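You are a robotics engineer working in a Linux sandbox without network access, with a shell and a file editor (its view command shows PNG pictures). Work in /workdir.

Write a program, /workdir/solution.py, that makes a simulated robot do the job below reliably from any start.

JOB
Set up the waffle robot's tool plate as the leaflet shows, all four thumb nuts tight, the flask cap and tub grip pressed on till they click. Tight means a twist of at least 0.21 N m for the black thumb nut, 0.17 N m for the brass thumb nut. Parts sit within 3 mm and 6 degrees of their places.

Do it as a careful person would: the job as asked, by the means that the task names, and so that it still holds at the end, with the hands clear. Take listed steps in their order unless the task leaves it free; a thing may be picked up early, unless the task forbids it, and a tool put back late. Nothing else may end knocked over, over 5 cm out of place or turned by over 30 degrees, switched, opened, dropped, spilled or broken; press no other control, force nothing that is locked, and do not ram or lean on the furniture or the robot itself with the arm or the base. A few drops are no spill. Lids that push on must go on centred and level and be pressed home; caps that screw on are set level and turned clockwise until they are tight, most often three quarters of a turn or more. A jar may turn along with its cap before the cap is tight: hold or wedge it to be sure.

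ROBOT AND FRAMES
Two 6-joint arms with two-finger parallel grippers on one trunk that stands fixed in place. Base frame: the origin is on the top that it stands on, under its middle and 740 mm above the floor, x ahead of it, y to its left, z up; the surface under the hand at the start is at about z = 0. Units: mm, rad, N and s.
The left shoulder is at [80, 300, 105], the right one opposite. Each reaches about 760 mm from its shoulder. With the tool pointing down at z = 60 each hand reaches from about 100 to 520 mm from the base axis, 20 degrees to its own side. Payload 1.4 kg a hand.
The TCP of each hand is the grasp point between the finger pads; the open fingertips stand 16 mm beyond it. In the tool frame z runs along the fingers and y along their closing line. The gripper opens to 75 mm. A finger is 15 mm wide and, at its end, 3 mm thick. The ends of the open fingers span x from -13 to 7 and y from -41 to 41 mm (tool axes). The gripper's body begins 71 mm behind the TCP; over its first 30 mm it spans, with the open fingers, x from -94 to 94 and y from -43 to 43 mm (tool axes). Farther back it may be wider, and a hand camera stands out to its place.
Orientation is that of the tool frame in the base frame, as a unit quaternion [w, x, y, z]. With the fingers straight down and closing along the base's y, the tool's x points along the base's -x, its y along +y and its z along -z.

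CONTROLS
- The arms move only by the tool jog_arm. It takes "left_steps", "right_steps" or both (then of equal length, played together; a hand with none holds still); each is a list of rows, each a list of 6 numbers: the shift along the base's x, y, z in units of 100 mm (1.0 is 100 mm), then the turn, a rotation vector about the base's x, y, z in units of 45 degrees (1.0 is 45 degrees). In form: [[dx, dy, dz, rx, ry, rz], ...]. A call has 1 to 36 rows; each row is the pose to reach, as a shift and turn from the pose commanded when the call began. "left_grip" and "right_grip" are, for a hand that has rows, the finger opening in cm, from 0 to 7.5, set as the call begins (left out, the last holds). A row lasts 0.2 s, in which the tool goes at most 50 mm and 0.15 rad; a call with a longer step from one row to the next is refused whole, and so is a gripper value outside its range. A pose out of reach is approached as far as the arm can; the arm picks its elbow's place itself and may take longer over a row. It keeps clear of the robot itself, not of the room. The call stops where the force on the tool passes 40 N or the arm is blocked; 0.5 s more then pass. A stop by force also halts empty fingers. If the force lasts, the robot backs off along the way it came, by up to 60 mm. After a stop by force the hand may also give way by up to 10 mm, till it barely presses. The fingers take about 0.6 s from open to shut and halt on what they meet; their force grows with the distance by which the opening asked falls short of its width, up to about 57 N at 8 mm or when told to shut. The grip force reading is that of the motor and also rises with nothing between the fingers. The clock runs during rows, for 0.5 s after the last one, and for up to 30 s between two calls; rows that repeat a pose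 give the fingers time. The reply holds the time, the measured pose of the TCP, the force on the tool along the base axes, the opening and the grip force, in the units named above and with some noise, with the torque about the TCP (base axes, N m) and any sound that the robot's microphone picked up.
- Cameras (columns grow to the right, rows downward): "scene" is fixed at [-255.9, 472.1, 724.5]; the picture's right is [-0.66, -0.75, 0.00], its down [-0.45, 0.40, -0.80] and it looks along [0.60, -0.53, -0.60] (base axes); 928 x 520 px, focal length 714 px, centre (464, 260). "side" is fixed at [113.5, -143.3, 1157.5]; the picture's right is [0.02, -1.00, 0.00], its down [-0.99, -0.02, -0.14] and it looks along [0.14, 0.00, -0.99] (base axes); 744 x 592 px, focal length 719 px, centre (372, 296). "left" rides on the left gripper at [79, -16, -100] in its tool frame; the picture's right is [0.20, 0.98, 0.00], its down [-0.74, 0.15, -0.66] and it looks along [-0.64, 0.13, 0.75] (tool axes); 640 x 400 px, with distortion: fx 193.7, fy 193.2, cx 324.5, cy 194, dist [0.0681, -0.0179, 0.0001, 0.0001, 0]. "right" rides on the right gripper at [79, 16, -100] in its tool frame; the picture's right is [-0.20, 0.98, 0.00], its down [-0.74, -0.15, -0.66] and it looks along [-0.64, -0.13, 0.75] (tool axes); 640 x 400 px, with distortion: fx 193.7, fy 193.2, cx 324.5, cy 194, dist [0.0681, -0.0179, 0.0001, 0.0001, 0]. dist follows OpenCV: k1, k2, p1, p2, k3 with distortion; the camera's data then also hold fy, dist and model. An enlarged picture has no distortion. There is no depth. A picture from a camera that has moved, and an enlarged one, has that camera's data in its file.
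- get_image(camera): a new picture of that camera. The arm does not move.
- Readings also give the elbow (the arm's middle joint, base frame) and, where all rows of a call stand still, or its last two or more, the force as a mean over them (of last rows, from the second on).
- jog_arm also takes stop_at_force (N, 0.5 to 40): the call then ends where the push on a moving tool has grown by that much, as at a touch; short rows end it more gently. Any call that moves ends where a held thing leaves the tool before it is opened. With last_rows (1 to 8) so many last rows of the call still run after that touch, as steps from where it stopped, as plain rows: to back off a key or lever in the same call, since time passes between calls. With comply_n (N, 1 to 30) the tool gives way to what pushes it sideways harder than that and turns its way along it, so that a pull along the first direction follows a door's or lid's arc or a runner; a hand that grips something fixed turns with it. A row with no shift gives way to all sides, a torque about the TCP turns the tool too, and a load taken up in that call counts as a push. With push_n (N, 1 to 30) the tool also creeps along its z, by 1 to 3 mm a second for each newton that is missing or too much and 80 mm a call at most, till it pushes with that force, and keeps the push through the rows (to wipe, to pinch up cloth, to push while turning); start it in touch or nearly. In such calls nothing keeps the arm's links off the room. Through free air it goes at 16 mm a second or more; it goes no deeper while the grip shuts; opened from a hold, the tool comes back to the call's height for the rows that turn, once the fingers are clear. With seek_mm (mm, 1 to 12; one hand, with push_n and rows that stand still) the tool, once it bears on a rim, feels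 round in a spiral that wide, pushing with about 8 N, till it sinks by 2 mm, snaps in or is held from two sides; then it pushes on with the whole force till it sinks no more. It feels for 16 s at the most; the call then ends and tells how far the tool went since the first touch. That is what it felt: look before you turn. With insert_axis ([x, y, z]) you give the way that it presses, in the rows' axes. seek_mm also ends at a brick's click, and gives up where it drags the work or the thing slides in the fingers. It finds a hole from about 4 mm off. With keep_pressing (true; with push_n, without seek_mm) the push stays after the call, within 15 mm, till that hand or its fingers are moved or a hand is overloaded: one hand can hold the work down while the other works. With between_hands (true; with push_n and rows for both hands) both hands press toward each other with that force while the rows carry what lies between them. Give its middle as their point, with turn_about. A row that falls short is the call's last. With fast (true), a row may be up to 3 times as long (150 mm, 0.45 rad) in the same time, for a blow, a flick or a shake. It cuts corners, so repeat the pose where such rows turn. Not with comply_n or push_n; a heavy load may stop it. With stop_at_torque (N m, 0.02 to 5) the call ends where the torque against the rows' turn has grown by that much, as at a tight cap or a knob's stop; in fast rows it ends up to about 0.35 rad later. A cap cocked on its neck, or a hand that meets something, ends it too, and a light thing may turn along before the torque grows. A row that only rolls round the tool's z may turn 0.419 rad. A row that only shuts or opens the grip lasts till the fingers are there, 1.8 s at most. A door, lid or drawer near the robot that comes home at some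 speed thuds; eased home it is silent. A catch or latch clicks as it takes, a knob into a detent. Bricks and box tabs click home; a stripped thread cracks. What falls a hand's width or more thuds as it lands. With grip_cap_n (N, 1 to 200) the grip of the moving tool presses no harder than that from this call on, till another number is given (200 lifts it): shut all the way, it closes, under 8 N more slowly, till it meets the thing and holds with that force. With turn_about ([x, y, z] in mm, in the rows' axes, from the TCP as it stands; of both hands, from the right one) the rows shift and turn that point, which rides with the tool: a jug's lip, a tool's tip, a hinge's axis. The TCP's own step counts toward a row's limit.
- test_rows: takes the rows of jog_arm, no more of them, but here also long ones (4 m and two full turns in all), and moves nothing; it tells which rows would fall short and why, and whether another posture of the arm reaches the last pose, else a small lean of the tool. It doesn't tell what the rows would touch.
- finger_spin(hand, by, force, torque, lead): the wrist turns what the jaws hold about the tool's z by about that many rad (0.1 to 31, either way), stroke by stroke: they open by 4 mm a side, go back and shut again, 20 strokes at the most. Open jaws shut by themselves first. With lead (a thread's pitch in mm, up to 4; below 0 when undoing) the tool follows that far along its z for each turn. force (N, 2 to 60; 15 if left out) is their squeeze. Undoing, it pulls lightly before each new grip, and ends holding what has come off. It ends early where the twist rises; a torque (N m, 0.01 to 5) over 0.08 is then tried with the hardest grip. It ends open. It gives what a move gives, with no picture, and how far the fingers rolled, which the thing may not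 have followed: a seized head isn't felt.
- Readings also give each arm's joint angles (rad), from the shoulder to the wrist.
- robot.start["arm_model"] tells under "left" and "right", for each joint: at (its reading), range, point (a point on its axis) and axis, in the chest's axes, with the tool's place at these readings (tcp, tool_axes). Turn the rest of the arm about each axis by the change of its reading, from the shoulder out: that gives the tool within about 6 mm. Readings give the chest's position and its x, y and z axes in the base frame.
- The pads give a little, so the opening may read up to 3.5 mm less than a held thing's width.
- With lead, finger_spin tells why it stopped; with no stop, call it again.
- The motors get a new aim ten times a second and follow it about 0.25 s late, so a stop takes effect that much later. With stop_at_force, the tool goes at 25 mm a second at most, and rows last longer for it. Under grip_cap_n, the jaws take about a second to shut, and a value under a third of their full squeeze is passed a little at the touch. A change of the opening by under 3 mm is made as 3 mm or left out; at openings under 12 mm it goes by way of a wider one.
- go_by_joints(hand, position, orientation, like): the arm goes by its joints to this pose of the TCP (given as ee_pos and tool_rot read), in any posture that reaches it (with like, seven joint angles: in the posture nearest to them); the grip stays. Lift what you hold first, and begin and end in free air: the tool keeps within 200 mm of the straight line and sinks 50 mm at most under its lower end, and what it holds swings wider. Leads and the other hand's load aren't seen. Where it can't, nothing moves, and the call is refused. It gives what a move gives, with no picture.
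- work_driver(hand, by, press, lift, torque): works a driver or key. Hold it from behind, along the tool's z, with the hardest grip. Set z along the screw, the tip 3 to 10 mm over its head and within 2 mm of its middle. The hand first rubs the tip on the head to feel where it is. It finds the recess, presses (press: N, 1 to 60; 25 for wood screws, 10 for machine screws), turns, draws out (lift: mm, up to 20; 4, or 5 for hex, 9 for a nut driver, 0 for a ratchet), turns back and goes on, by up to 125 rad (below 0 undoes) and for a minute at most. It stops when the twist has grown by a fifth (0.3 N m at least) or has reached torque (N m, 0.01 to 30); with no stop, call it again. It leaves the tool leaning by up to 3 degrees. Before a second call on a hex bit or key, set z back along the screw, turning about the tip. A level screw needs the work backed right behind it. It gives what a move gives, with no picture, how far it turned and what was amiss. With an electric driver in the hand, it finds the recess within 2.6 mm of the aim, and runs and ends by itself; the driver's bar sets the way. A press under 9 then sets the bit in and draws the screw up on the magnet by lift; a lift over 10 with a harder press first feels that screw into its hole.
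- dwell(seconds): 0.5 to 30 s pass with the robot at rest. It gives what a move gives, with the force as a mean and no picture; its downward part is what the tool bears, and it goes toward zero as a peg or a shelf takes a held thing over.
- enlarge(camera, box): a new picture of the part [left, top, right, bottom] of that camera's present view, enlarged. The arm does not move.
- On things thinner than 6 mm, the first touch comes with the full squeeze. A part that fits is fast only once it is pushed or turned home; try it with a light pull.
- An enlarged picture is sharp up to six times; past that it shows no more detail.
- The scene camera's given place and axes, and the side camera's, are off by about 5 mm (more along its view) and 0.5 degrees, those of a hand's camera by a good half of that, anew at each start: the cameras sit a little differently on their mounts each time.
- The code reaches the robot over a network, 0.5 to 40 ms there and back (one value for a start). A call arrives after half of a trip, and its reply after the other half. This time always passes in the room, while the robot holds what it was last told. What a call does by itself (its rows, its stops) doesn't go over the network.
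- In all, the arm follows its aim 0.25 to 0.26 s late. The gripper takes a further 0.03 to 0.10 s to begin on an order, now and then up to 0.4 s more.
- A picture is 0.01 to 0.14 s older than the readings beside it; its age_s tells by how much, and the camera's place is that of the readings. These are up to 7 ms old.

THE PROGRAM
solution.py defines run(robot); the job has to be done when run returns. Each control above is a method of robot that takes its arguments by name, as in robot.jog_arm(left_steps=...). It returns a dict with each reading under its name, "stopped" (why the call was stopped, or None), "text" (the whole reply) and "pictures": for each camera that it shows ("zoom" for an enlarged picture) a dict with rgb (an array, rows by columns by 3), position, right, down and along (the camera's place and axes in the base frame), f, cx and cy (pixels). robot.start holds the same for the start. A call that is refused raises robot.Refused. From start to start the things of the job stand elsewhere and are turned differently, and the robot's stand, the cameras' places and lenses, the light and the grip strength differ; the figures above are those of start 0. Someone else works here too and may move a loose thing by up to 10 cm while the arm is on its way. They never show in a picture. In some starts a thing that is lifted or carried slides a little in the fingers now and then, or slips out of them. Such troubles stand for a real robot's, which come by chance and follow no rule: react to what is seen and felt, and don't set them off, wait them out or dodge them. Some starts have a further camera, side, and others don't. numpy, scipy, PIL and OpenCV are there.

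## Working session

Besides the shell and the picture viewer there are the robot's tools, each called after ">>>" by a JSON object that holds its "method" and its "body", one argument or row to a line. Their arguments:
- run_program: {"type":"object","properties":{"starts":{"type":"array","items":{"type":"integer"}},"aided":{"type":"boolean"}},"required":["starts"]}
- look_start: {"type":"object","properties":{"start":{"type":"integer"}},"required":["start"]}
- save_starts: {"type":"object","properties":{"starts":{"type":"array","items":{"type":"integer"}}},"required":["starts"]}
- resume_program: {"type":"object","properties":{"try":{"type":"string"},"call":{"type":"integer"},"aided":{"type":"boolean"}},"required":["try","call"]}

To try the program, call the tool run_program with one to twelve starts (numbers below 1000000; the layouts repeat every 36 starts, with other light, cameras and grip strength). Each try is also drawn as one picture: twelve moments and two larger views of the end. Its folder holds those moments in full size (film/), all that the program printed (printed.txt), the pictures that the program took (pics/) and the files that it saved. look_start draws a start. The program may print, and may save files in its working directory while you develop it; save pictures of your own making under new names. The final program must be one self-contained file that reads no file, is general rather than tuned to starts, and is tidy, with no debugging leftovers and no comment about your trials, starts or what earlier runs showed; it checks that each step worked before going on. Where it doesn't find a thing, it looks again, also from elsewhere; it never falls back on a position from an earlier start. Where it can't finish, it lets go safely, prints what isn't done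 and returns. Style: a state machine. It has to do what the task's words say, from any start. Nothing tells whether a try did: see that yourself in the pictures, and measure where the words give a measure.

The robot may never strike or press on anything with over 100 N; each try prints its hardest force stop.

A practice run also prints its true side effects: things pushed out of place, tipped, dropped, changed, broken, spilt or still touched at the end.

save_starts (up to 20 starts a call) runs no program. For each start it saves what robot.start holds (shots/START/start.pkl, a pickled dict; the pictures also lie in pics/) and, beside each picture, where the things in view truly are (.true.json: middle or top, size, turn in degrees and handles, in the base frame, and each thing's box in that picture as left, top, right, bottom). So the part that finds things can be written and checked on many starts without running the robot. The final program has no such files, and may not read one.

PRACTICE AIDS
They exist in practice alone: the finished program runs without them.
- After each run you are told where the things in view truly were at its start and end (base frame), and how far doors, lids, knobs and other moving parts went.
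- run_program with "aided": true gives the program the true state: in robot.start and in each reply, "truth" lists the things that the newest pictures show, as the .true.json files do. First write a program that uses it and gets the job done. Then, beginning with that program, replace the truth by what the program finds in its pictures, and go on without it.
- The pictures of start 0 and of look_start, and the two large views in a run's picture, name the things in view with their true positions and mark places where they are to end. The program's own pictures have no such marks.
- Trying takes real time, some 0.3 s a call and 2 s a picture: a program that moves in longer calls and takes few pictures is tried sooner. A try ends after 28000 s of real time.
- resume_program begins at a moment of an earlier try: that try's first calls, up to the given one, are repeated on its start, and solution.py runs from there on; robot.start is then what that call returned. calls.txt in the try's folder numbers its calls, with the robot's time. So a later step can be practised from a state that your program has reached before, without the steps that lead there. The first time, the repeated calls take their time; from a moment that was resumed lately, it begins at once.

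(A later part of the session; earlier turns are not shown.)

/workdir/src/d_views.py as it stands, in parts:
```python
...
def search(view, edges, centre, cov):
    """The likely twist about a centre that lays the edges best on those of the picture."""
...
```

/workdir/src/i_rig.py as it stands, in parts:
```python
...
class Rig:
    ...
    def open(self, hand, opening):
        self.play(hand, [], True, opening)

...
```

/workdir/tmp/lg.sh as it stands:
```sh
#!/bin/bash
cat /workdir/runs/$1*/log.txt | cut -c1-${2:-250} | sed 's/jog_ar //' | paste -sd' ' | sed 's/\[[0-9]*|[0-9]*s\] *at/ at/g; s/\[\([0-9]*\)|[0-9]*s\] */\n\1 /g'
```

View /workdir/runs/032_start13/film.png

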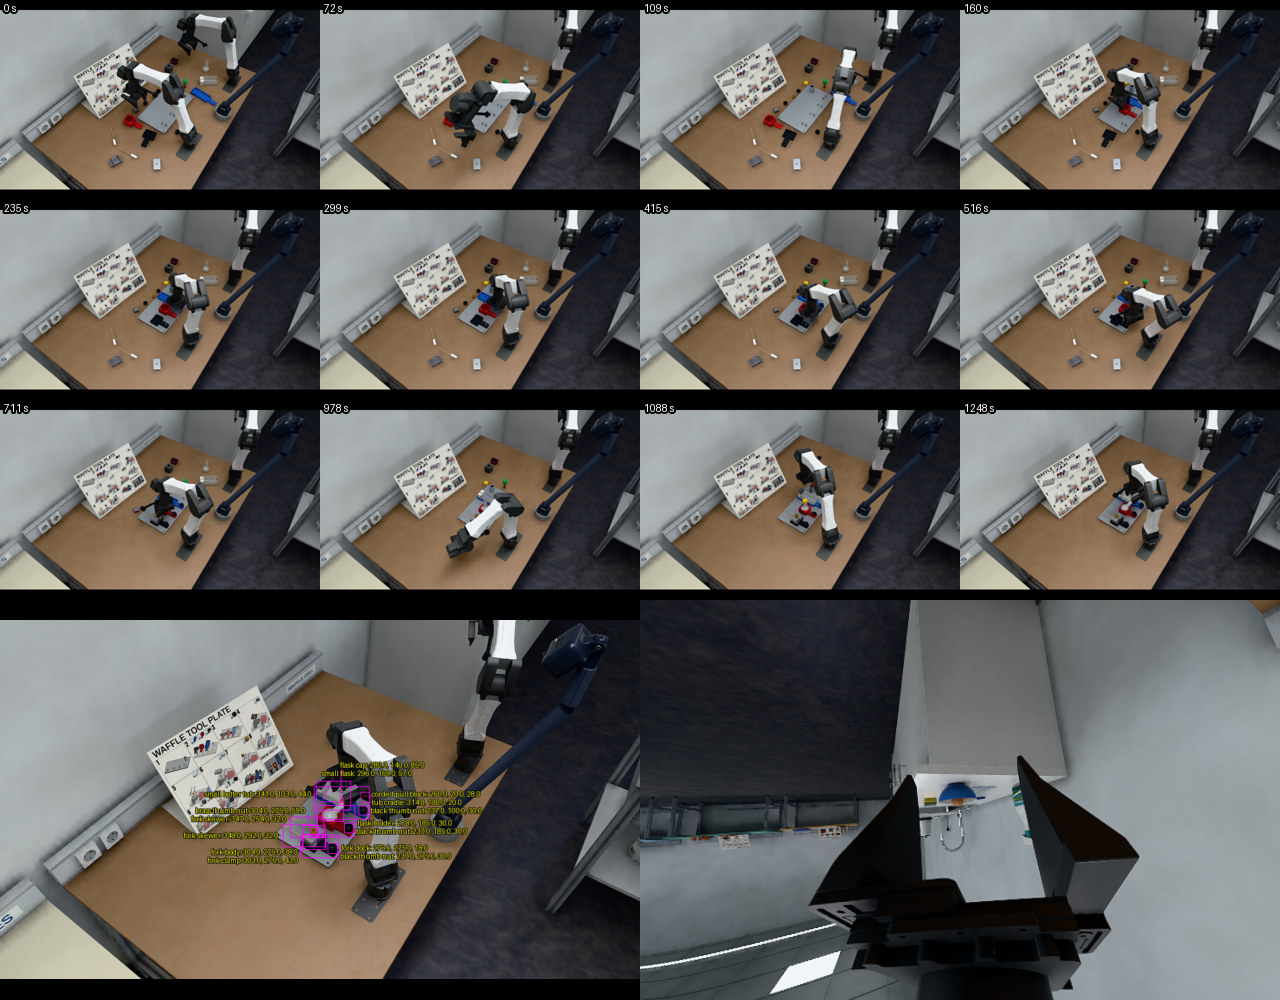

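```bash
cd /workdir && cat > tmp/chk.py <<'EOF'
import sys,re,glob,collections,numpy as np
D=collections.defaultdict(list)
for r in sys.argv[1:]:
  for fn in sorted(glob.glob('/workdir/runs/%s*/log.txt'%r)):
    part=None
    for l in open(fn):
        m=re.search(r'APPROACH (\w+)',l)
        if m: part=m[1]
        m=re.search(r'CHECK \[(\S+) (\S+) (\S+)\] (\S+)',l)
        if m: D[part].append([float(x) for x in m.groups()])
np.set_printoptions(precision=1,suppress=True)
for k,v in D.items(): print(k,len(v),'mean',np.mean(v,0),'min',np.min(v,0),'max',np.max(v,0))
EOF
python3 tmp/chk.py 026 028 031 032; tmp/lg.sh 032_start13 220 | awk '($1>=626 && $1<=636) || ($1>=771 && $1<=792) || ($1>=866 && $1<=873)' | sed 's/ M \[[^]]*\]//' | cut -c1-200; sed -n '872,875p' runs/032_start13/calls.txt; tail -5 runs/032_start13/calls.txt
```

```text
cradle 12 mean [ 0.2  0.1 -0.1  0.5] min [-0.4 -0.7 -0.6  0.1] max [2.1 0.8 1.4 1.3]
holder 12 mean [ 0.1  0.  -0.2  0.3] min [-0.2 -0.4 -0.6  0.2] max [0.5 0.4 0.1 0.6]
tub 11 mean [-0.3 -0.3  0.7  1.1] min [-0.8 -1.1  0.5  0.2] max [0.3 0.5 1.2 1.9]
flask 11 mean [-0.  -0.1  0.2  0.5] min [-0.6 -1.4 -2.   0.1] max [0.4 0.7 1.2 0.9]
grip 10 mean [-0.2 -0.1 -0.3  0.9] min [-0.3 -0.4 -0.5  0.3] max [-0.1  0.2  0.1  1.2]
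cap 10 mean [0.1 0.1 0.5 0.7] min [-0.2 -0.2  0.1  0.5] max [0.8 0.3 1.3 1. ]
brush 10 mean [ 0.1 -0.2 -0.6  0.3] min [-0.3 -0.6 -0.8  0.1] max [ 0.7  0.2 -0.4  0.5]
pull 9 mean [-0.1 -0.  -0.6  0.8] min [-0.4 -0.5 -0.8  0.3] max [ 0.3  0.4 -0.2  1.9]
dock 6 mean [ 0.3  0.1 -0.6  0.2] min [ 0.1 -0.2 -1.1  0.1] max [ 0.6  0.6 -0.2  0.2]
nut 19 mean [ 0.  -0.2  0.1  0.5] min [-0.3 -0.3 -0.1  0.4] max [0.3 0.1 0.4 0.7]
body 5 mean [0.  0.1 0.4 0.3] min [-0.5 -0.3 -0.   0.2] max [0.5 0.4 0.7 0.4]
skewer 10 mean [-0.1  0.1  0.2  0.5] min [-0.5 -0.4 -0.4  0.1] max [0.5 0.4 0.5 0.9]
clamp 5 mean [-0.2  0.1 -0.4  0.3] min [-0.4 -0.4 -0.5  0.2] max [ 0.1  0.6 -0.3  0.4]
brass 5 mean [-0.1 -0.1 -0.9  1.4] min [-0.6 -0.4 -1.4  0.8] max [ 0.4  0.2 -0.2  3.3]
626 l 1 [0.0 0.0 0.0] {'grip_cap_n': 200.0, 'left_grip': 0.0} -> [389.1 402.0 23.2] F [1 2 2] gap 31.1 51.6   t962 
627 l 2 [0.5 -0.3 10.4]  -> [389.8 401.8 31.8] F [-0 -0 -2] gap 31.1 51.1   t963  at [0.7 -0.1 0.5] 
628 view 172 left plate 0.89 grip 0.98 
628 held err [200.4 -66.4 19.4][-99.0 60.5 113.8] slide [-0.1 0.0 -0.2][-0.2 0.2 0.1] 
628 CARRY  
629 l 19 [-132.8 28.3 40.6]  -> [257.3 429.9 73.8] F [1 2 0] gap 31.1 51.0   t968 
630 l 18 [-59.2 23.6 -31.1]  -> [198.2 454.1 43.7] F [-1 1 2] gap 31.1 51.2   t972  at [-0.2 -0.1 0.1] 
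631 view 173 left grip 1.00 
631 held err [-4.5 -0.5 5.5][2.7 9.4 -0.1] slide [-7.1 1.1 2.5][-0.5 -9.7 0.1] 
631 PUT_BACK  
632 l 19 [67.2 -23.6 33.2]  -> [264.1 430.0 75.4] F [-1 -2 -1] gap 31.1 50.9   t977 
633 l 18 [123.8 -29.7 -39.2]  -> [387.8 401.5 37.2] F [0 1 1] gap 31.1 50.7   t982  at [0.2 0.2 0.6] 
634 l 1 [1.3 0.8 -9.3]  -> [388.6 402.2 27.6] F [1 1 2] gap 31.1 51.3   t982  at [-0.7 0.2 -0.2] 
635 l 2 [0.3 -0.5 -3.9]  -> [389.3 402.2 23.6] F [0 1 0] gap 31.1 50.8   t983  at [0.0 0.2 -0.2] 
635 RELEASE [205.5 -70.0 15.3][-108.4 65.7 104.4] 
636 l 1 [0.0 0.0 0.0] {'left_grip': 3.7} -> [389.7 401.7 23.4] F [0 1 -0] gap 37.1 0.0   t984 
771 view 209 right plate 0.99 cradle 0.99 pull 0.81 
771 CHECK [-0.3 -0.2 -0.3] 1.6 
771 CHOOSE  
771 AUDIT tub [-0.2 0.3 0.6] 0.5 flask [-0.4 0.2 0.3] 0.1 grip [2.6 -0.8 -0.1] 4.1 cap [0.8 0.3 1.3] 0.8 brush [0.6 0.1 -0.4] 0.1 pull [-0.3 -0.2 -0.3] 1.6 
772 r 24 [-70.0 -538.6 243.0]  -> [197.0 -537.6 303.7] F [2 -3 4] gap 56.6 0.0   t1137  at [-0.5 0.6 -0.2] 
773 l 14 [75.6 -274.1 -104.7]  -> [271.7 263.5 200.7] F [1 1 1] gap 34.6 0.1   t1141  at [-0.7 0.9 -1.1] 
778 gated grip 0.79 46/30 
778 view 210 left tub 0.77 holder 0.97 plate 0.85 stand 0.98 dock 0.84 pull 0.78 cradle 0.85 clamp 0.86 grip 0.87 nut 0.88 nut 0.86 cap 0.88 brass 0.95 nut 0.80 brush 0.95 body 0.87 skewer 0.96 skewer
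779 l 7 [22.6 -98.5 -17.0]  -> [292.9 164.4 184.0] F [-2 2 -3] gap 34.6 0.1   t1145  at [-0.4 -0.9 -0.4] 
784 view 211 left tub 0.88 plate 0.88 holder 0.98 cradle 0.92 pull 0.81 dock 0.83 clamp 0.79 stand 0.99 nut 0.87 cap 0.89 body 0.88 brass 0.93 brush 0.96 grip 0.90 nut 0.88 skewer 0.90 skewer 0.74 
785 l 20 [7.6 -85.7 31.5]  -> [300.4 78.6 214.5] F [1 -2 2] gap 34.6 0.1   t1152  at [0.1 -1.6 0.5] 
790 view 212 left tub 0.90 plate 0.84 holder 0.93 dock 0.88 pull 0.80 cradle 0.99 grip 0.86 nut 0.86 clamp 0.84 nut 0.88 body 0.85 nut 0.81 brush 0.96 cap 0.95 brass 0.91 skewer 0.76 
790 CHOOSE flask cap try 0 missing [] 
792 APPROACH cap left w29 tilt 0 skew 0 at [310 189 96] -> final 
866 view 229 left tub 0.54 cradle 0.99 flask 0.71 plate 0.94 nut 0.91 holder 0.90 brush 1.00 nut 0.99 cap 0.78 
866 held err [2.5 7.2 19.2][13.9 -6.7 -0.7] slide [5.7 -0.3 -3.6][0.8 25.5 0.0] 
867 l 4 [3.2 -5.0 1.2]  -> [308.0 182.5 126.2] F [1 5 6] gap 27.8 51.0  left hand out of reach, approached as far as the arm can: row 4 (row 4: joint 4 at its end (1 is at the shoul  at [1.2 6.0 -1.6]
867 !! Blocked 
867 BACK_OFF  
868 l 4 [-3.1 -9.2 34.2]  -> [297.9 160.4 162.2] F [-2 1 -4] gap 27.8 51.2   t1237  at [-10.1 -22.2 6.4] 
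868 PUT_BACK  
869 l 11 [-5.9 4.9 -35.3]  -> [292.3 161.3 130.4] F [2 -3 5] gap 27.8 50.6   t1240  at [-13.0 -23.7 4.1] 
870 l 3 [12.6 23.0 -12.1]  -> [290.6 160.9 120.8] F [-9 -13 26] gap 27.8 50.9   t1241  at [-15.2 -24.2 3.8] 
871 l 15 [11.6 19.0 -2.1]  -> [286.7 152.9 116.6] F [-1 -2 1] gap 27.7 51.0 stopped in row 14 (left hand): the force on the tool passed its limit at 41 N (the reading stops so far:   at [-19.1 -32.1 3
871 RELEASE [292.1 160.0 100.7][15.1 4.5 -89.8] 
872 l 1 [0.0 0.0 0.0] {'left_grip': 3.4} -> [289.9 157.4 116.4] F [-0 -0 2] gap 33.7 0.1  stops so far: 1, the hardest at 41 N t1245  at [0.1 -0.3 -28.0] 
873 BACK_OFF   at [0.1 -0.3 -30.0] 
872 1245.8 s jog_arm
873 1247.9 s jog_arm
869 1240.5 s jog_arm
870 1241.6 s jog_arm
871 1244.9 s jog_arm
872 1245.8 s jog_arm
873 1247.9 s jog_arm
```

```bash
cd /workdir; ls; wc -l src/*.py; cat dev/cfg.json; cat dev/hooks.py
```

```text
dev
pics
runs
shots
solution.py
src
start0
tmp
    94 src/a_geometry.py
    87 src/b_kinematics.py
   367 src/c_shapes.py
   276 src/d_views.py
   157 src/e_parts.py
   336 src/f_world.py
   104 src/f_world2.py
   253 src/g_finder.py
   114 src/g_hunt.py
   214 src/h_planner.py
   240 src/i_rig.py
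   454 src/j_job.py
  2696 total
{"keep":0,"resume":"028_start13/s0495_choose.pkl"}
"""Development wrapper: logs calls, states and annotated views; supports resuming."""
import sys,os,time,pickle,json,traceback,copy,re
os.environ.setdefault('OMP_NUM_THREADS','1')
sys.path[:0]=['/workdir/src','/workdir/dev']
import j_job
from j_job import *
from data import draw
from PIL import Image
CFG=json.load(open('/workdir/dev/cfg.json'))
T0=time.time();LOG=None;N=[0];V=[0]
def log(*a):
    LOG.write('[%d|%ds] '%(N[0],time.time()-T0)+' '.join(str(x) for x in a)+'\n');LOG.flush()
def f(v,d=1): return '['+' '.join('%.*f'%(d,x) for x in v)+']'
def tw(t): return f(t[:3])+f(t[3:]/DEG)
STD=re.compile(r'^(t|(left|right)_[a-z_ ]+|chest [a-z]+|(left|right) joints allow.*):')
class Proxy:
    def __init__(s,r): s.r=r;s.start=r.start;s.Refused=r.Refused
    def __getattr__(s,n):
        if n.startswith('__'): raise AttributeError(n)
        def call(**k):
            N[0]+=1
            r=getattr(s.r,n)(**k)
            if n not in('enlarge','get_image'):
                h=k.get('hand') or ('left' if 'left_steps' in k else 'right')
                extra=' | '.join(l for l in r['text'].split('\n') if l and not STD.match(l))
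                o={a:(round(b,2) if isinstance(b,float) else b) for a,b in k.items() if not a.endswith('steps') and a!='hand'}
                rows=k.get(h+'_steps')
                if h+'_ee_pos' in r: log('   ',n[:6],h[0],len(rows) if rows else '',f(np.array(rows[-1][:3])*100) if rows else '',o or '','->',f(r[h+'_ee_pos']),'F',f(r[h+'_force'],0),'M',f(r[h+'_moment'],2),'gap',r[h+'_finger_gap'],r[h+'_gripper_force'],(r['stopped'] or '')[:90],extra[:60] if r['stopped'] else extra,'t%d'%r['t'])
                elif 'every row' not in r['text']: log('   ',n,r['text'][:400])
                if r.get('truth'): TRUTH[:]=r['truth']
            return r
        return call
TRUTH=[]
_obs=World.observe
def observe(w,v):
    S=_obs(w,v);V[0]+=1
    log('  view',V[0],v.camera,' '.join('%s %.2f'%(b.kind.name,s) for b,s in S.items()))
    if CFG.get('pics',1):
        im=draw(w,v,1);Image.fromarray(im).save('v%03d.jpg'%V[0],quality=85)
    if CFG.get('keep'): pickle.dump((v.camera,v.rgb,v.given,v.focal,v.centre,v.pose,v.screens and [m for _,m in v.screens],[(b.kind.name,w.pose(b),b.hand) for b in w.found()]),open('v%03d.pkl'%V[0],'wb'))
    J=JOB[0]
    if J.body is not None and J.move is not None and J.body.hand and J.steps: log('      held err',tw(twist_between(J.target(),w.pose(J.body))),'slide',tw(twist_between(inv(J.move.grasp),J.body.local)))
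    return S
World.observe=observe
_abs=World._absorb
def absorb(w,v,b,fit,gate):
    r=_abs(w,v,b,fit,gate)
    if not r and fit.support>0.6: log('      gated',b.kind.name,'%.2f %d/%d'%(fit.support,w.surprise,gate))
    return r
World._absorb=absorb
_play=Rig.play
def play(rig,hand,rows,*a,**k):
    try: return _play(rig,hand,rows,*a,**k)
    finally:
        if len(rows): log('      at',f((read_pose(rig.reply,hand)-tool_pose(hand,rows[-1]))[:3,3]))
Rig.play=play
_add=Hunt.add
def add(h,v,places):
    t=time.time();r=_add(h,v,places);log('      hunt',h.kind.name,len(h.poses),'poses ->',None if r is None else f(r.pose[:3,3])+f(rotvec(r.pose)/DEG,0)+' %.2f %d %s'%(r.support,r.evidence,r.certain),'%ds'%(time.time()-t));return r
Hunt.add=add
JOB=[None]
class P(pickle.Pickler):
    def persistent_id(s,o):
        if isinstance(o,Kind): return ('kind',o.name)
        if isinstance(o,Proxy): return ('robot',)
        if isinstance(o,View): return ('none',)
        if isinstance(o,Grasps): return ('grasps',o.kind.name)
class U(pickle.Unpickler):
    def persistent_load(s,p):
        if p[0]=='robot': return s.robot
        if p[0]=='none': return None
        k=KINDS.get(p[1],OPEN_FINGERS)
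        return k if p[0]=='kind' else Grasps(k)
def save(J,name):
    with open('s%04d_%s.pkl'%(N[0],name),'wb') as o: P(o).dump((J,V[0]))
def wrap(name):
    fn=getattr(Job,name)
    def state(J,*a):
        if not a:
            with open('s%04d_%s.pkl'%(N[0],name),'wb') as o: P(o).dump((J,V[0])) if name in CFG.get('save',['choose','press','lose_load','search','put_back','back_off']) else None
            if not os.path.getsize(o.name): os.remove(o.name)
        m=J.move;info=''
        if name=='approach':
            T=J.grasp_pose();info='%s %s w%d tilt %d skew %d at %s -> %s'%(J.body.kind.name,m.hand,m.width,np.degrees(np.arcsin(-T[2,0])),m.skew/DEG,f(J.body.local[:3,3],0),'final' if m.final else f(m.target[:3,3],0))
        if name=='audit': info=' '.join('%s %s %.1f'%(b.kind.name,f((b.local-J.goal(st))[:3,3]),b.kind.mismatch(b.local,J.goal(st))[1]/DEG) for st,b in J.done.items())
        if name=='finish': info=' '.join('%s %s %.1f'%(b.kind.name,f((b.local-J.goal(st))[:3,3]),b.kind.mismatch(b.local,J.goal(st))[1]/DEG) for st,b in J.done.items() if b.local is not None)
        if name=='choose' and J.steps:
            info='%s try %d missing %s'%(J.step.label,J.tries,[b.kind.name for b in J.world.missing()])
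            if J.step.label==CFG.get('stop'): log('STOP');return None
        if name in('release','press','insert') and J.body.hand: info=tw(twist_between(J.target(),J.world.pose(J.body)))
        if name in('check','run_down','tighten','reach_nut'): info=f((J.body.local-J.goal())[:3,3])+' %.1f'%(J.body.kind.mismatch(J.body.local,J.goal())[1]/DEG)
        log(name.upper(),info)
        try: r=fn(J,*a)
        except (Slipped,Blocked) as e: log('!!',type(e).__name__);raise
        return r
    def outer(J,*a):
        return state(J,*a)
    outer.__name__=name
    setattr(Job,name,outer)
src=open('/workdir/src/j_job.py').read()
STATES=re.findall(r'def (\w+)\(self\)',src[src.index('# -- the states'):])
for n in STATES:
    if n not in CFG.get('nolog',[]): wrap(n)
def run(robot):
    global LOG,T0
    LOG=open('log.txt','w');T0=time.time();N[0]=V[0]=0;R=Proxy(robot)
    try:
        if CFG.get('resume') and robot.start.get('t',0)>0:
            u=U(open('/workdir/runs/'+CFG['resume'],'rb'));u.robot=R;J,V[0]=u.load();JOB[0]=J
            m=re.search(r's(\d+)_(\w+)\.pkl',CFG['resume']);N[0]=int(m[1]);first=getattr(J,CFG.get('state') or m[2])
            for o,d in ((J,dict(done={},audits=0,view=None)),(J.world,dict(shunned=[])),(J.rig,dict(clicked=False,goal=np.eye(4)))):
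                for a,b in d.items(): o.__dict__.setdefault(a,b)
            if CFG.get('fresh_steps',1): J.steps=[s for s in leaflet_steps() if s.label in [x.label for x in J.steps]]
            if CFG.get('script'): exec(open(CFG['script']).read(),dict(globals(),J=J,R=R));return
            J.survey=first;J.run()
        else:
            J=JOB[0]=Job(R)
            if CFG.get('skip'): J.steps=[s for s in J.steps if not any(k in s.label for k in CFG['skip'])]
            if CFG.get('script'): J.survey();exec(open(CFG['script']).read(),dict(globals(),J=J,R=R))
            else: J.run()
    except Exception: log(traceback.format_exc());print(traceback.format_exc()[-900:])
    import resource;print('real',round(time.time()-T0),'cpu',round(time.process_time()),'MB',resource.getrusage(0).ru_maxrss//1024)
```

```bash
cd /workdir; cat src/j_job.py
```

```text
from i_rig import *

# --------------------------------------------------------------------------------------- job

# Postures (of the right arm, in degrees) from which the hand's camera looks down on the table.
LOOKOUTS = ((25, 0, -10, -6, 20, -90), (15, 10, -20, -6, -20, 90), (-30, 0, -10, -6, -20, 90),
            (5, -14, 0, -6, 0, 0))
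MORE_LOOKOUTS = ((55, 10, -20, -6, 0, 0), (-20, 15, -25, -6, 0, 0), (-65, 0, -10, -6, 0, 0),
                 (50, 0, -10, -6, -20, 90), (-60, 0, -10, -6, 20, -90), (20, 20, -30, -6, 0, 0))
MOST_TRIES, MOST_MISHAPS, MOST_PROBES = 12, 10, 16
TABLE_POINTS = AREA[20:-10:10, 35:-35:10].reshape(-1, 3) + 10 * Z


def corners_of(shape, pose, margin):
    points = apply(pose, np.vstack(shape.solids))
    return (points[:, None] + margin * np.r_[np.eye(3), -np.eye(3)]).reshape(-1, 3)


class Job:
    """The state machine. Each state is a method that returns the next one."""

    def __init__(self, robot):
        self.rig = Rig(robot)
        self.world = self.rig.world
        self.steps, self.done = list(leaflet_steps()), {}
        self.grasps = {kind: Grasps(kind) for kind in KINDS.values() if kind.pinches}
        self.body = self.hand = self.move = self.stroke = self.taken_at = self.view = None
        self.tries = self.surveys = self.audits = self.mishaps = self.probes = self.strokes = 0
        self.hover, self.drags = 0.0, []

    def run(self):
        state = self.survey
        while state:
            try:
                state = state()
            except Slipped:
                state = self.lose_load
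            except (Blocked, self.rig.robot.Refused):
                self.mishaps += 1
                state = self.back_off if self.mishaps < MOST_MISHAPS + 4 else self.abandon

    # -- what the states share

    @property
    def step(self):
        return self.steps[0]

    @property
    def base(self):
        return self.world.named(self.step.base)[0]

    def goal(self, step=None):
        step = step or self.step
        return self.world.named(step.base)[0].local @ shift(*step.seat)

    def target(self):
        """Where the present move is to leave the part."""
        return self.goal() @ self.move.target if self.move.final else self.move.target

    def grasp_pose(self):
        pose, move = self.body.local, self.move
        return skewed(pose @ move.grasp, pose @ move.centre[:, None], move.skew)

    def placing_pose(self, height):
        """The tool's pose with the part so high over its target."""
        return shift(z=height) @ self.target() @ inv(self.body.local)

    def can_place(self):
        """Whether the part can still be set down, as it now sits between the fingers."""
        tool, terrain = self.placing_pose(0), terrain_of(self.world)
        return (self.world.solve(self.hand, tool)[1] > 0
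                and terrain.gap(terrain.bare, tool, np.r_[BODY_POINTS, fingers_at(self.move.width + 3)]) > -1)

    def height(self):
        return (self.world.pose(self.body) - self.target())[2, 3]

    def placed(self, height=0.0):
        """Whether the part is in its place, or at most so high over it."""
        return self.body.kind.sits(self.body.local, self.goal(), height)

    def plan(self):
        """Finds a move for the part whose two ends the robot says it can reach."""
        world, body = self.world, self.body
        for _ in range(15):
            self.move = plan_move(world, body, self.step, self.goal(), self.grasps[body.kind])
            if not self.move:
                break
            self.hand, body.local = self.move.hand, body.local @ self.move.twin
            ends = self.grasp_pose(), self.target() @ self.move.grasp
            barred = [(self.hand, pose) for pose in ends if not self.rig.reaches(self.hand, pose)]
            if not barred:
                return True
            world.shunned += barred
        return False

    def on_nut(self):
        """The tool's poses in a stroke on the nut."""
        return shift(*self.goal()[:2, 3], self.body.local[2, 3]) @ self.stroke

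    def turn_back(self):
        """Lets go of the nut, returns to the stroke's start and sees how far down it is."""
        poses, tool = self.on_nut(), self.world.tool(self.hand)
        nearest = norm(rotvec(inv(tool) @ poses)).argmin()
        self.rig.trace(self.hand, poses[nearest::-1], 8, 0.38, opening=self.body.kind.core[0] + 12, fast=True)
        self.world.loosen(self.body, spread(0.05, 0.4, 0.05, 0))
        self.world.jostle(self.goal()[:3, 3])
        self.inspect()

    def ease_back(self, pose):
        """Turns a tight nut back from a tool pose until what it has dragged along is straight again."""
        for angle in np.array([3, 5, 6.5, 8]) * DEG:
            self.rig.glide(self.hand, about(self.goal()[:3, 3], np.r_[0, 0, 0, angle * Z]) @ pose, touching=True)
            if self.rig.reply[self.hand + '_moment'][2] < -0.14:
                break

    def view_from(self, camera, points=TABLE_POINTS):
        """A sharp view of as many of the points as a camera sees well."""
        if camera not in SIDES:
            return self.rig.look(camera, points, 1.25 * norm(self.rig.lenses[camera]['position'] - 330 * X))
        local = apply(inv(self.world.tool(camera) @ self.world.mount(camera)), points)
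        return self.rig.look(camera, points[(norm(local) < 570) & (local[:, 1] < 0.4 * local[:, 2])], 500)

    def look_round(self, camera, bar):
        """Looks for all missing parts. From the second survey on, they may lie any way."""
        view = self.view_from(camera)
        if view:
            scan(self.world, view, bar)
            for body in self.world.missing():
                if self.surveys > 1 and body.lead is None and not body.kind.fixed:
                    guess = Hunt(self.world, body.kind).add(view, PLACES)
                    body.lead = guess.pose if guess and guess.support > body.kind.plain else None

    def hunt_for(self, body):
        """Looks from several sides round the place from which a part has gone."""
        lead, body.lead = body.lead, None
        middle = apply(lead, body.kind.shape.middle)
        due = self.steps and body.kind.name == self.step.part and self.base.local is not None
        hunt = Hunt(self.world, body.kind, [lead, shift(z=self.step.bearing) @ self.goal()] if due else [lead])
        point = middle
        for _ in range(7):
            hand, joints = plan_lookout(self.world, point, [view.eye for view in hunt.views])
            self.rig.swing(hand, joints)
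            view = self.view_from(hand, TABLE_POINTS[norm((TABLE_POINTS - point)[:, :2]) < 230])
            if view:
                self.world.observe(view)
                guess = hunt.add(view, PLACES[norm((PLACES - middle)[:, :2]) < 230])
                if guess and guess.certain:
                    return hunt.enter(view, body, guess.pose)
                point = apply(guess.pose, body.kind.shape.middle) if guess else middle

    def inspect(self, *more, margin=14):
        """Takes a close picture of the part. Tells how well it shows, or 0 if it is not there."""
        body = self.body
        points = [corners_of(body.kind.shape, pose, margin) for pose in (self.world.pose(body), *more)]
        self.view = self.rig.look(self.hand, np.vstack(points))
        support = self.world.observe(self.view).get(body, 0.0) if self.view else 0.0
        body.sure |= support >= body.kind.support
        return support * (support >= body.kind.support)

    def let_go(self):
        """Opens the fingers a little and lifts them off the part."""
        self.rig.open(self.hand, release_opening(self.move.width))
        self.rig.rise(self.hand, 28, touching=True)

    def lose_sight(self):
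        self.world.forget(self.body)
        return self.search

    # -- the states

    def survey(self):
        rig, world = self.rig, self.world
        self.surveys += 1
        for hand in SIDES:
            rig.park(hand)
        for camera in rig.fixed_cameras:
            self.look_round(camera, 1.4)
        for lookouts, bar in ((LOOKOUTS, 1.4), (MORE_LOOKOUTS, 1.3)):
            for hand in SIDES:
                for count, lookout in enumerate(lookouts):
                    if world.missing() or self.surveys == 1 and lookouts is LOOKOUTS and count < 3:
                        rig.swing(hand, posture(hand, lookout))
                        self.look_round(hand, bar)
        return self.choose

    def search(self):
        for body in self.world.missing():
            if body.lead is not None:
                self.hunt_for(body)
        return self.choose

    def choose(self):
        """Plans the next move of the leaflet's present step."""
        world = self.world
        if not self.steps:
            return self.audit
        for body in world.loose_parts():
            if body.local is not None and body.misses >= 2:
                world.forget(body)
        if any(body.lead is not None for body in world.missing()):
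            return self.search
        bodies = [body for body in world.named(self.step.part) if body.local is not None and not body.fitted]
        if not bodies or self.base.local is None:
            return self.survey if self.surveys < 4 else self.finish
        self.tries += 1
        if self.tries > MOST_TRIES or self.mishaps >= MOST_MISHAPS:
            return self.finish
        bodies.sort(key=lambda body: norm((body.local - self.goal())[:2, 3]) * (body is not self.body))
        for self.body in bodies:
            if self.step.lead and self.placed(self.step.bearing):
                return self.reach_nut
            if self.placed() and not self.step.clicks:
                return self.check
            if self.plan():
                return self.approach
        return self.finish if self.body.hunted else self.lose_sight()

    def approach(self):
        """Comes down on the part in stages, looking each time whether it still lies as planned."""
        rig, hand, body, planned = self.rig, self.hand, self.body, self.body.local
        floor = tallest(self.world.loose_parts())
        top = apply(body.local, np.vstack(body.kind.shape.solids))[:, 2].max()
        low = np.clip(top + 25 - self.grasp_pose()[2, 3], 30, 60)
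        high = max(floor + 32 - self.grasp_pose()[2, 3], low)
        rig.travel(hand, self.grasp_pose(), high, floor)
        rig.open(hand, approach_opening(self.move.width, self.move.skew))
        self.world.loosen(body, spread(0.3, 0, 0, 0.5))
        supports = []
        for height, margin in ((high, 60), (low, 14), (10, 14))[int(high < low + 25):]:
            if height < high:
                rig.descend(hand, self.grasp_pose(), height)
            supports.append(self.inspect(margin=margin))
            if not supports[-1]:
                return self.lose_sight()
            if (body.kind.reversible or body.hunted) and height < high:
                body.local = right_way_round(self.world, self.view, body)
            distance, angle = body.kind.mismatch(body.local, planned)
            if distance > 6 or angle > 6 * DEG:
                return self.choose
        if body.hunted or max(supports) >= body.kind.plain:
            return self.grasp
        rig.rise(hand, 28)
        return self.lose_sight()

    def grasp(self):
        rig, hand, body, move = self.rig, self.hand, self.body, self.move
        rig.settle(hand, shift(z=4) @ self.grasp_pose(), 0.8)
        rig.glide(hand, self.grasp_pose(), touching=True)
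        rig.shut(hand, body.kind.squeeze)
        if not move.width - 4.5 < rig.gap(hand) < move.width + 2 + 30 * abs(move.skew):
            rig.open(hand, approach_opening(move.width, move.skew))
            rig.rise(hand, 28, touching=True)
            return self.lose_sight()
        tool = self.taken_at = self.world.tool(hand)
        pose, centre = body.local, (body.local @ move.centre)[:3]
        closing = (pose @ move.grasp)[:3, 1]
        squeezed = np.r_[tool[:3, 1] * ((tool[:3, 3] - centre) @ tool[:3, 1]), np.cross(closing, tool[:3, 1])]
        doubt = np.r_[0.4, 0.3, 0.3, np.array([0.6, 1, 0.6]) * DEG + abs(move.skew) / 2]
        self.world.take(body, hand, about(centre, squeezed) @ pose, doubt)
        body.width = move.width
        rig.rise(hand, 8)
        self.inspect()
        return self.carry

    def carry(self):
        travel = self.step.travel if self.move.final else 0
        self.rig.travel(self.hand, self.placing_pose(travel + 5), 8)
        self.world.loosen(self.body, spread(0.15, 0.15, 0.3, 0.3))
        if not self.inspect(self.target()):
            self.world.loosen(self.body, np.r_[4, 0.5, 4, 2 * DEG, 12 * DEG, 2 * DEG])
            if not self.inspect(margin=30):
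                return self.put_back
        if not self.can_place():
            return self.put_back
        self.hover, self.probes = travel + 2, 0
        return self.align if self.move.final else self.set_down

    def set_down(self):
        self.rig.glide(self.hand, self.placing_pose(4))
        self.rig.glide(self.hand, self.placing_pose(-0.5), 2, touching=True)
        return self.release

    def put_back(self):
        """Sets the part down where it was taken."""
        rig, hand, body = self.rig, self.hand, self.body
        tool = self.taken_at
        tool = shift(z=max(self.world.floor(tool[:3, 3]) - lowest(body.kind.shape, tool @ body.local), 0)) @ tool
        rig.travel(hand, tool, 15)
        rig.descend(hand, tool, 4)
        rig.glide(hand, tool, 2, touching=True)
        self.move.final = False
        return self.release

    def align(self):
        """Holds the part just over its seat, by sight."""
        self.probes += 1
        if self.probes > MOST_PROBES or not self.can_place():
            return self.put_back
        for _ in range(3):
            self.rig.glide(self.hand, self.placing_pose(self.hover), touching=self.hover < self.step.travel)
            self.inspect(self.target())
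            error = twist_between(self.world.pose(self.body), self.target())
            if norm(error[:2]) < 0.8 and norm(error[3:]) < DEG:
                break
        return self.insert

    def insert(self):
        """Lowers the part. If it stands on a rim, the next try goes a little to one side."""
        rig, hand, step = self.rig, self.hand, self.step
        radius, angle = 0.45 * np.sqrt(max(self.probes - 2, 0)), 2.4 * self.probes
        aside = shift(radius * np.cos(angle), radius * np.sin(angle))
        end, seated = step.bearing - 2, step.bearing + (0.9 + 0.1 * self.probes if step.lead else 2)
        rig.clicked = False
        for height in np.r_[np.arange(self.hover - 7, end + 3, -6), end]:
            rig.glide(hand, aside @ self.placing_pose(height), 3, touching=True)
            if self.height() > (max(height + 2.8, seated) if height > end else seated):
                self.world.jostle(self.goal()[:3, 3])
                self.hover = min(self.height() + 3.5, step.travel + 2)
                return self.align
        self.world.jostle(self.goal()[:3, 3])
        return self.press if step.clicks else self.release

    def press(self):
        """Pushes harder and harder until the click."""
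        rig, hand = self.rig, self.hand
        for height in self.height() - np.arange(3, 19, 3):
            if not rig.clicked:
                rig.glide(hand, self.placing_pose(height), 2, touching=True)
        rig.glide(hand, self.placing_pose(self.height()), 3, touching=True)
        if rig.clicked:
            return self.release
        self.hover = self.step.travel + 2
        return self.align

    def release(self):
        world, body = self.world, self.body
        if self.move.final:
            height = self.step.bearing if self.step.lead else 0
            world.put(body, shift(z=height) @ self.target(), spread(0.6, 0.9, 0.9, 1), self.base)
        else:
            world.put(body, world.settled(body.kind, world.pose(body)), spread(1.5, 0.1, 0.1, 2))
        self.let_go()
        if not self.inspect():
            return self.lose_sight()
        return self.check if self.move.final and not self.step.lead else self.choose

    def reach_nut(self):
        rig, body = self.rig, self.body
        self.hand, self.stroke = plan_stroke(self.world, body, self.goal()[:3, 3])
        rig.travel(self.hand, self.on_nut()[0], 25)
        rig.open(self.hand, body.kind.core[0] + 12)
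        self.inspect()
        rig.settle(self.hand, self.on_nut()[0], 1.5)
        self.strokes, self.drags = 0, []
        return self.run_down

    def run_down(self):
        """One stroke with a light grip, which ends where the nut begins to bear."""
        rig, hand, body = self.rig, self.hand, self.body
        self.strokes += 1
        if self.strokes > 20:
            rig.rise(hand, 28)
            return self.choose
        drops = np.arange(len(self.stroke)) * self.step.lead / 72
        poses = [shift(z=-drop) @ pose for drop, pose in zip(drops, self.on_nut())]
        free = rig.trace(hand, poses, 8, 0.38, touching=True, opening=0, grip_cap_n=26, stop_at_torque=0.1,
                         fast=True)
        drag = rig.reply[hand + '_moment'][2]
        if free:
            body.local = shift(z=-drops[-1]) @ body.local
            self.drags.append(drag)
        self.turn_back()
        return self.run_down if free and drag < np.median(self.drags) + 0.1 else self.tighten

    def tighten(self):
        """Turns the nut in small steps with a firm grip until the twist is well over its mark."""
        rig, hand, twists = self.rig, self.hand, [0, 0]
        rig.shut(hand, self.body.kind.squeeze)
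        for pose in self.on_nut()[1:15]:
            rig.glide(hand, pose, touching=True)
            twists.append(rig.reply[hand + '_moment'][2] - np.median(self.drags or [0.1]))
            if min(twists[-2:]) > max(1.5 * self.step.twist, 0.28):
                break
        if min(twists[-2:]) < 1.25 * self.step.twist:
            self.turn_back()
            return self.run_down
        if self.base.kind.play:
            self.ease_back(pose)
        rig.open(hand, self.body.kind.core[0] + 12)
        rig.rise(hand, 28)
        self.world.jostle(self.goal()[:3, 3])
        self.inspect()
        return self.check

    def check(self):
        body = self.body
        if not self.placed():
            return self.choose
        twins = body.local @ body.kind.symmetries
        body.local = twins[norm(rotvec(inv(self.goal()) @ twins)).argmin()]
        body.fitted, self.tries, self.world.shunned = True, 0, []
        self.done[self.steps.pop(0)] = body
        return self.choose

    def audit(self):
        """Looks the whole plate over. A step whose part is no longer in place is done again."""
        world, plate = self.world, self.world.named('plate')[0].local
        self.audits += 1
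        for along in (-100, 0, 100):
            hand, joints = plan_lookout(world, apply(plate, (along, 0, 40)), [])
            self.rig.swing(hand, joints)
            view = self.view_from(hand, apply(plate, grid(range(-170, 171, 20), range(-100, 101, 20), (0, 110))))
            if view:
                world.observe(view)
        self.steps = [step for step, body in self.done.items()
                      if body.misses >= 2 or not body.kind.sits(body.local, self.goal(step))]
        for step in self.steps:
            self.done.pop(step).fitted = False
        return self.choose if self.steps and self.audits < 3 else self.finish

    def lose_load(self):
        self.world.forget(self.body)
        self.rig.open(self.hand, OPEN)
        self.rig.rise(self.hand, 30, touching=True)
        return self.search

    def back_off(self):
        """After an unforeseen touch or a refused move, goes up and takes stock."""
        hand = self.rig.moving
        if hand == self.hand:
            self.world.shunned.append((hand, self.rig.goal))
        self.rig.rise(hand, 30, touching=True)
        if self.rig.load(hand):
            return self.put_back
        self.look_round(hand, 1.4)
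        return self.choose

    def finish(self):
        for hand in SIDES:
            self.rig.park(hand)
        return self.report

    def abandon(self):
        """When the arms can no longer be led, lets go where they are."""
        still = {f'{hand}_steps': [[0] * 6] * 4 for hand in SIDES}
        self.rig.robot.jog_arm(left_grip=OPEN / 10, right_grip=OPEN / 10, **still)
        return self.report

    def report(self):
        print('Not done: ' + ', '.join(step.label for step in self.steps) if self.steps else 'The plate is set up.')


def run(robot):
    Job(robot).run()
```

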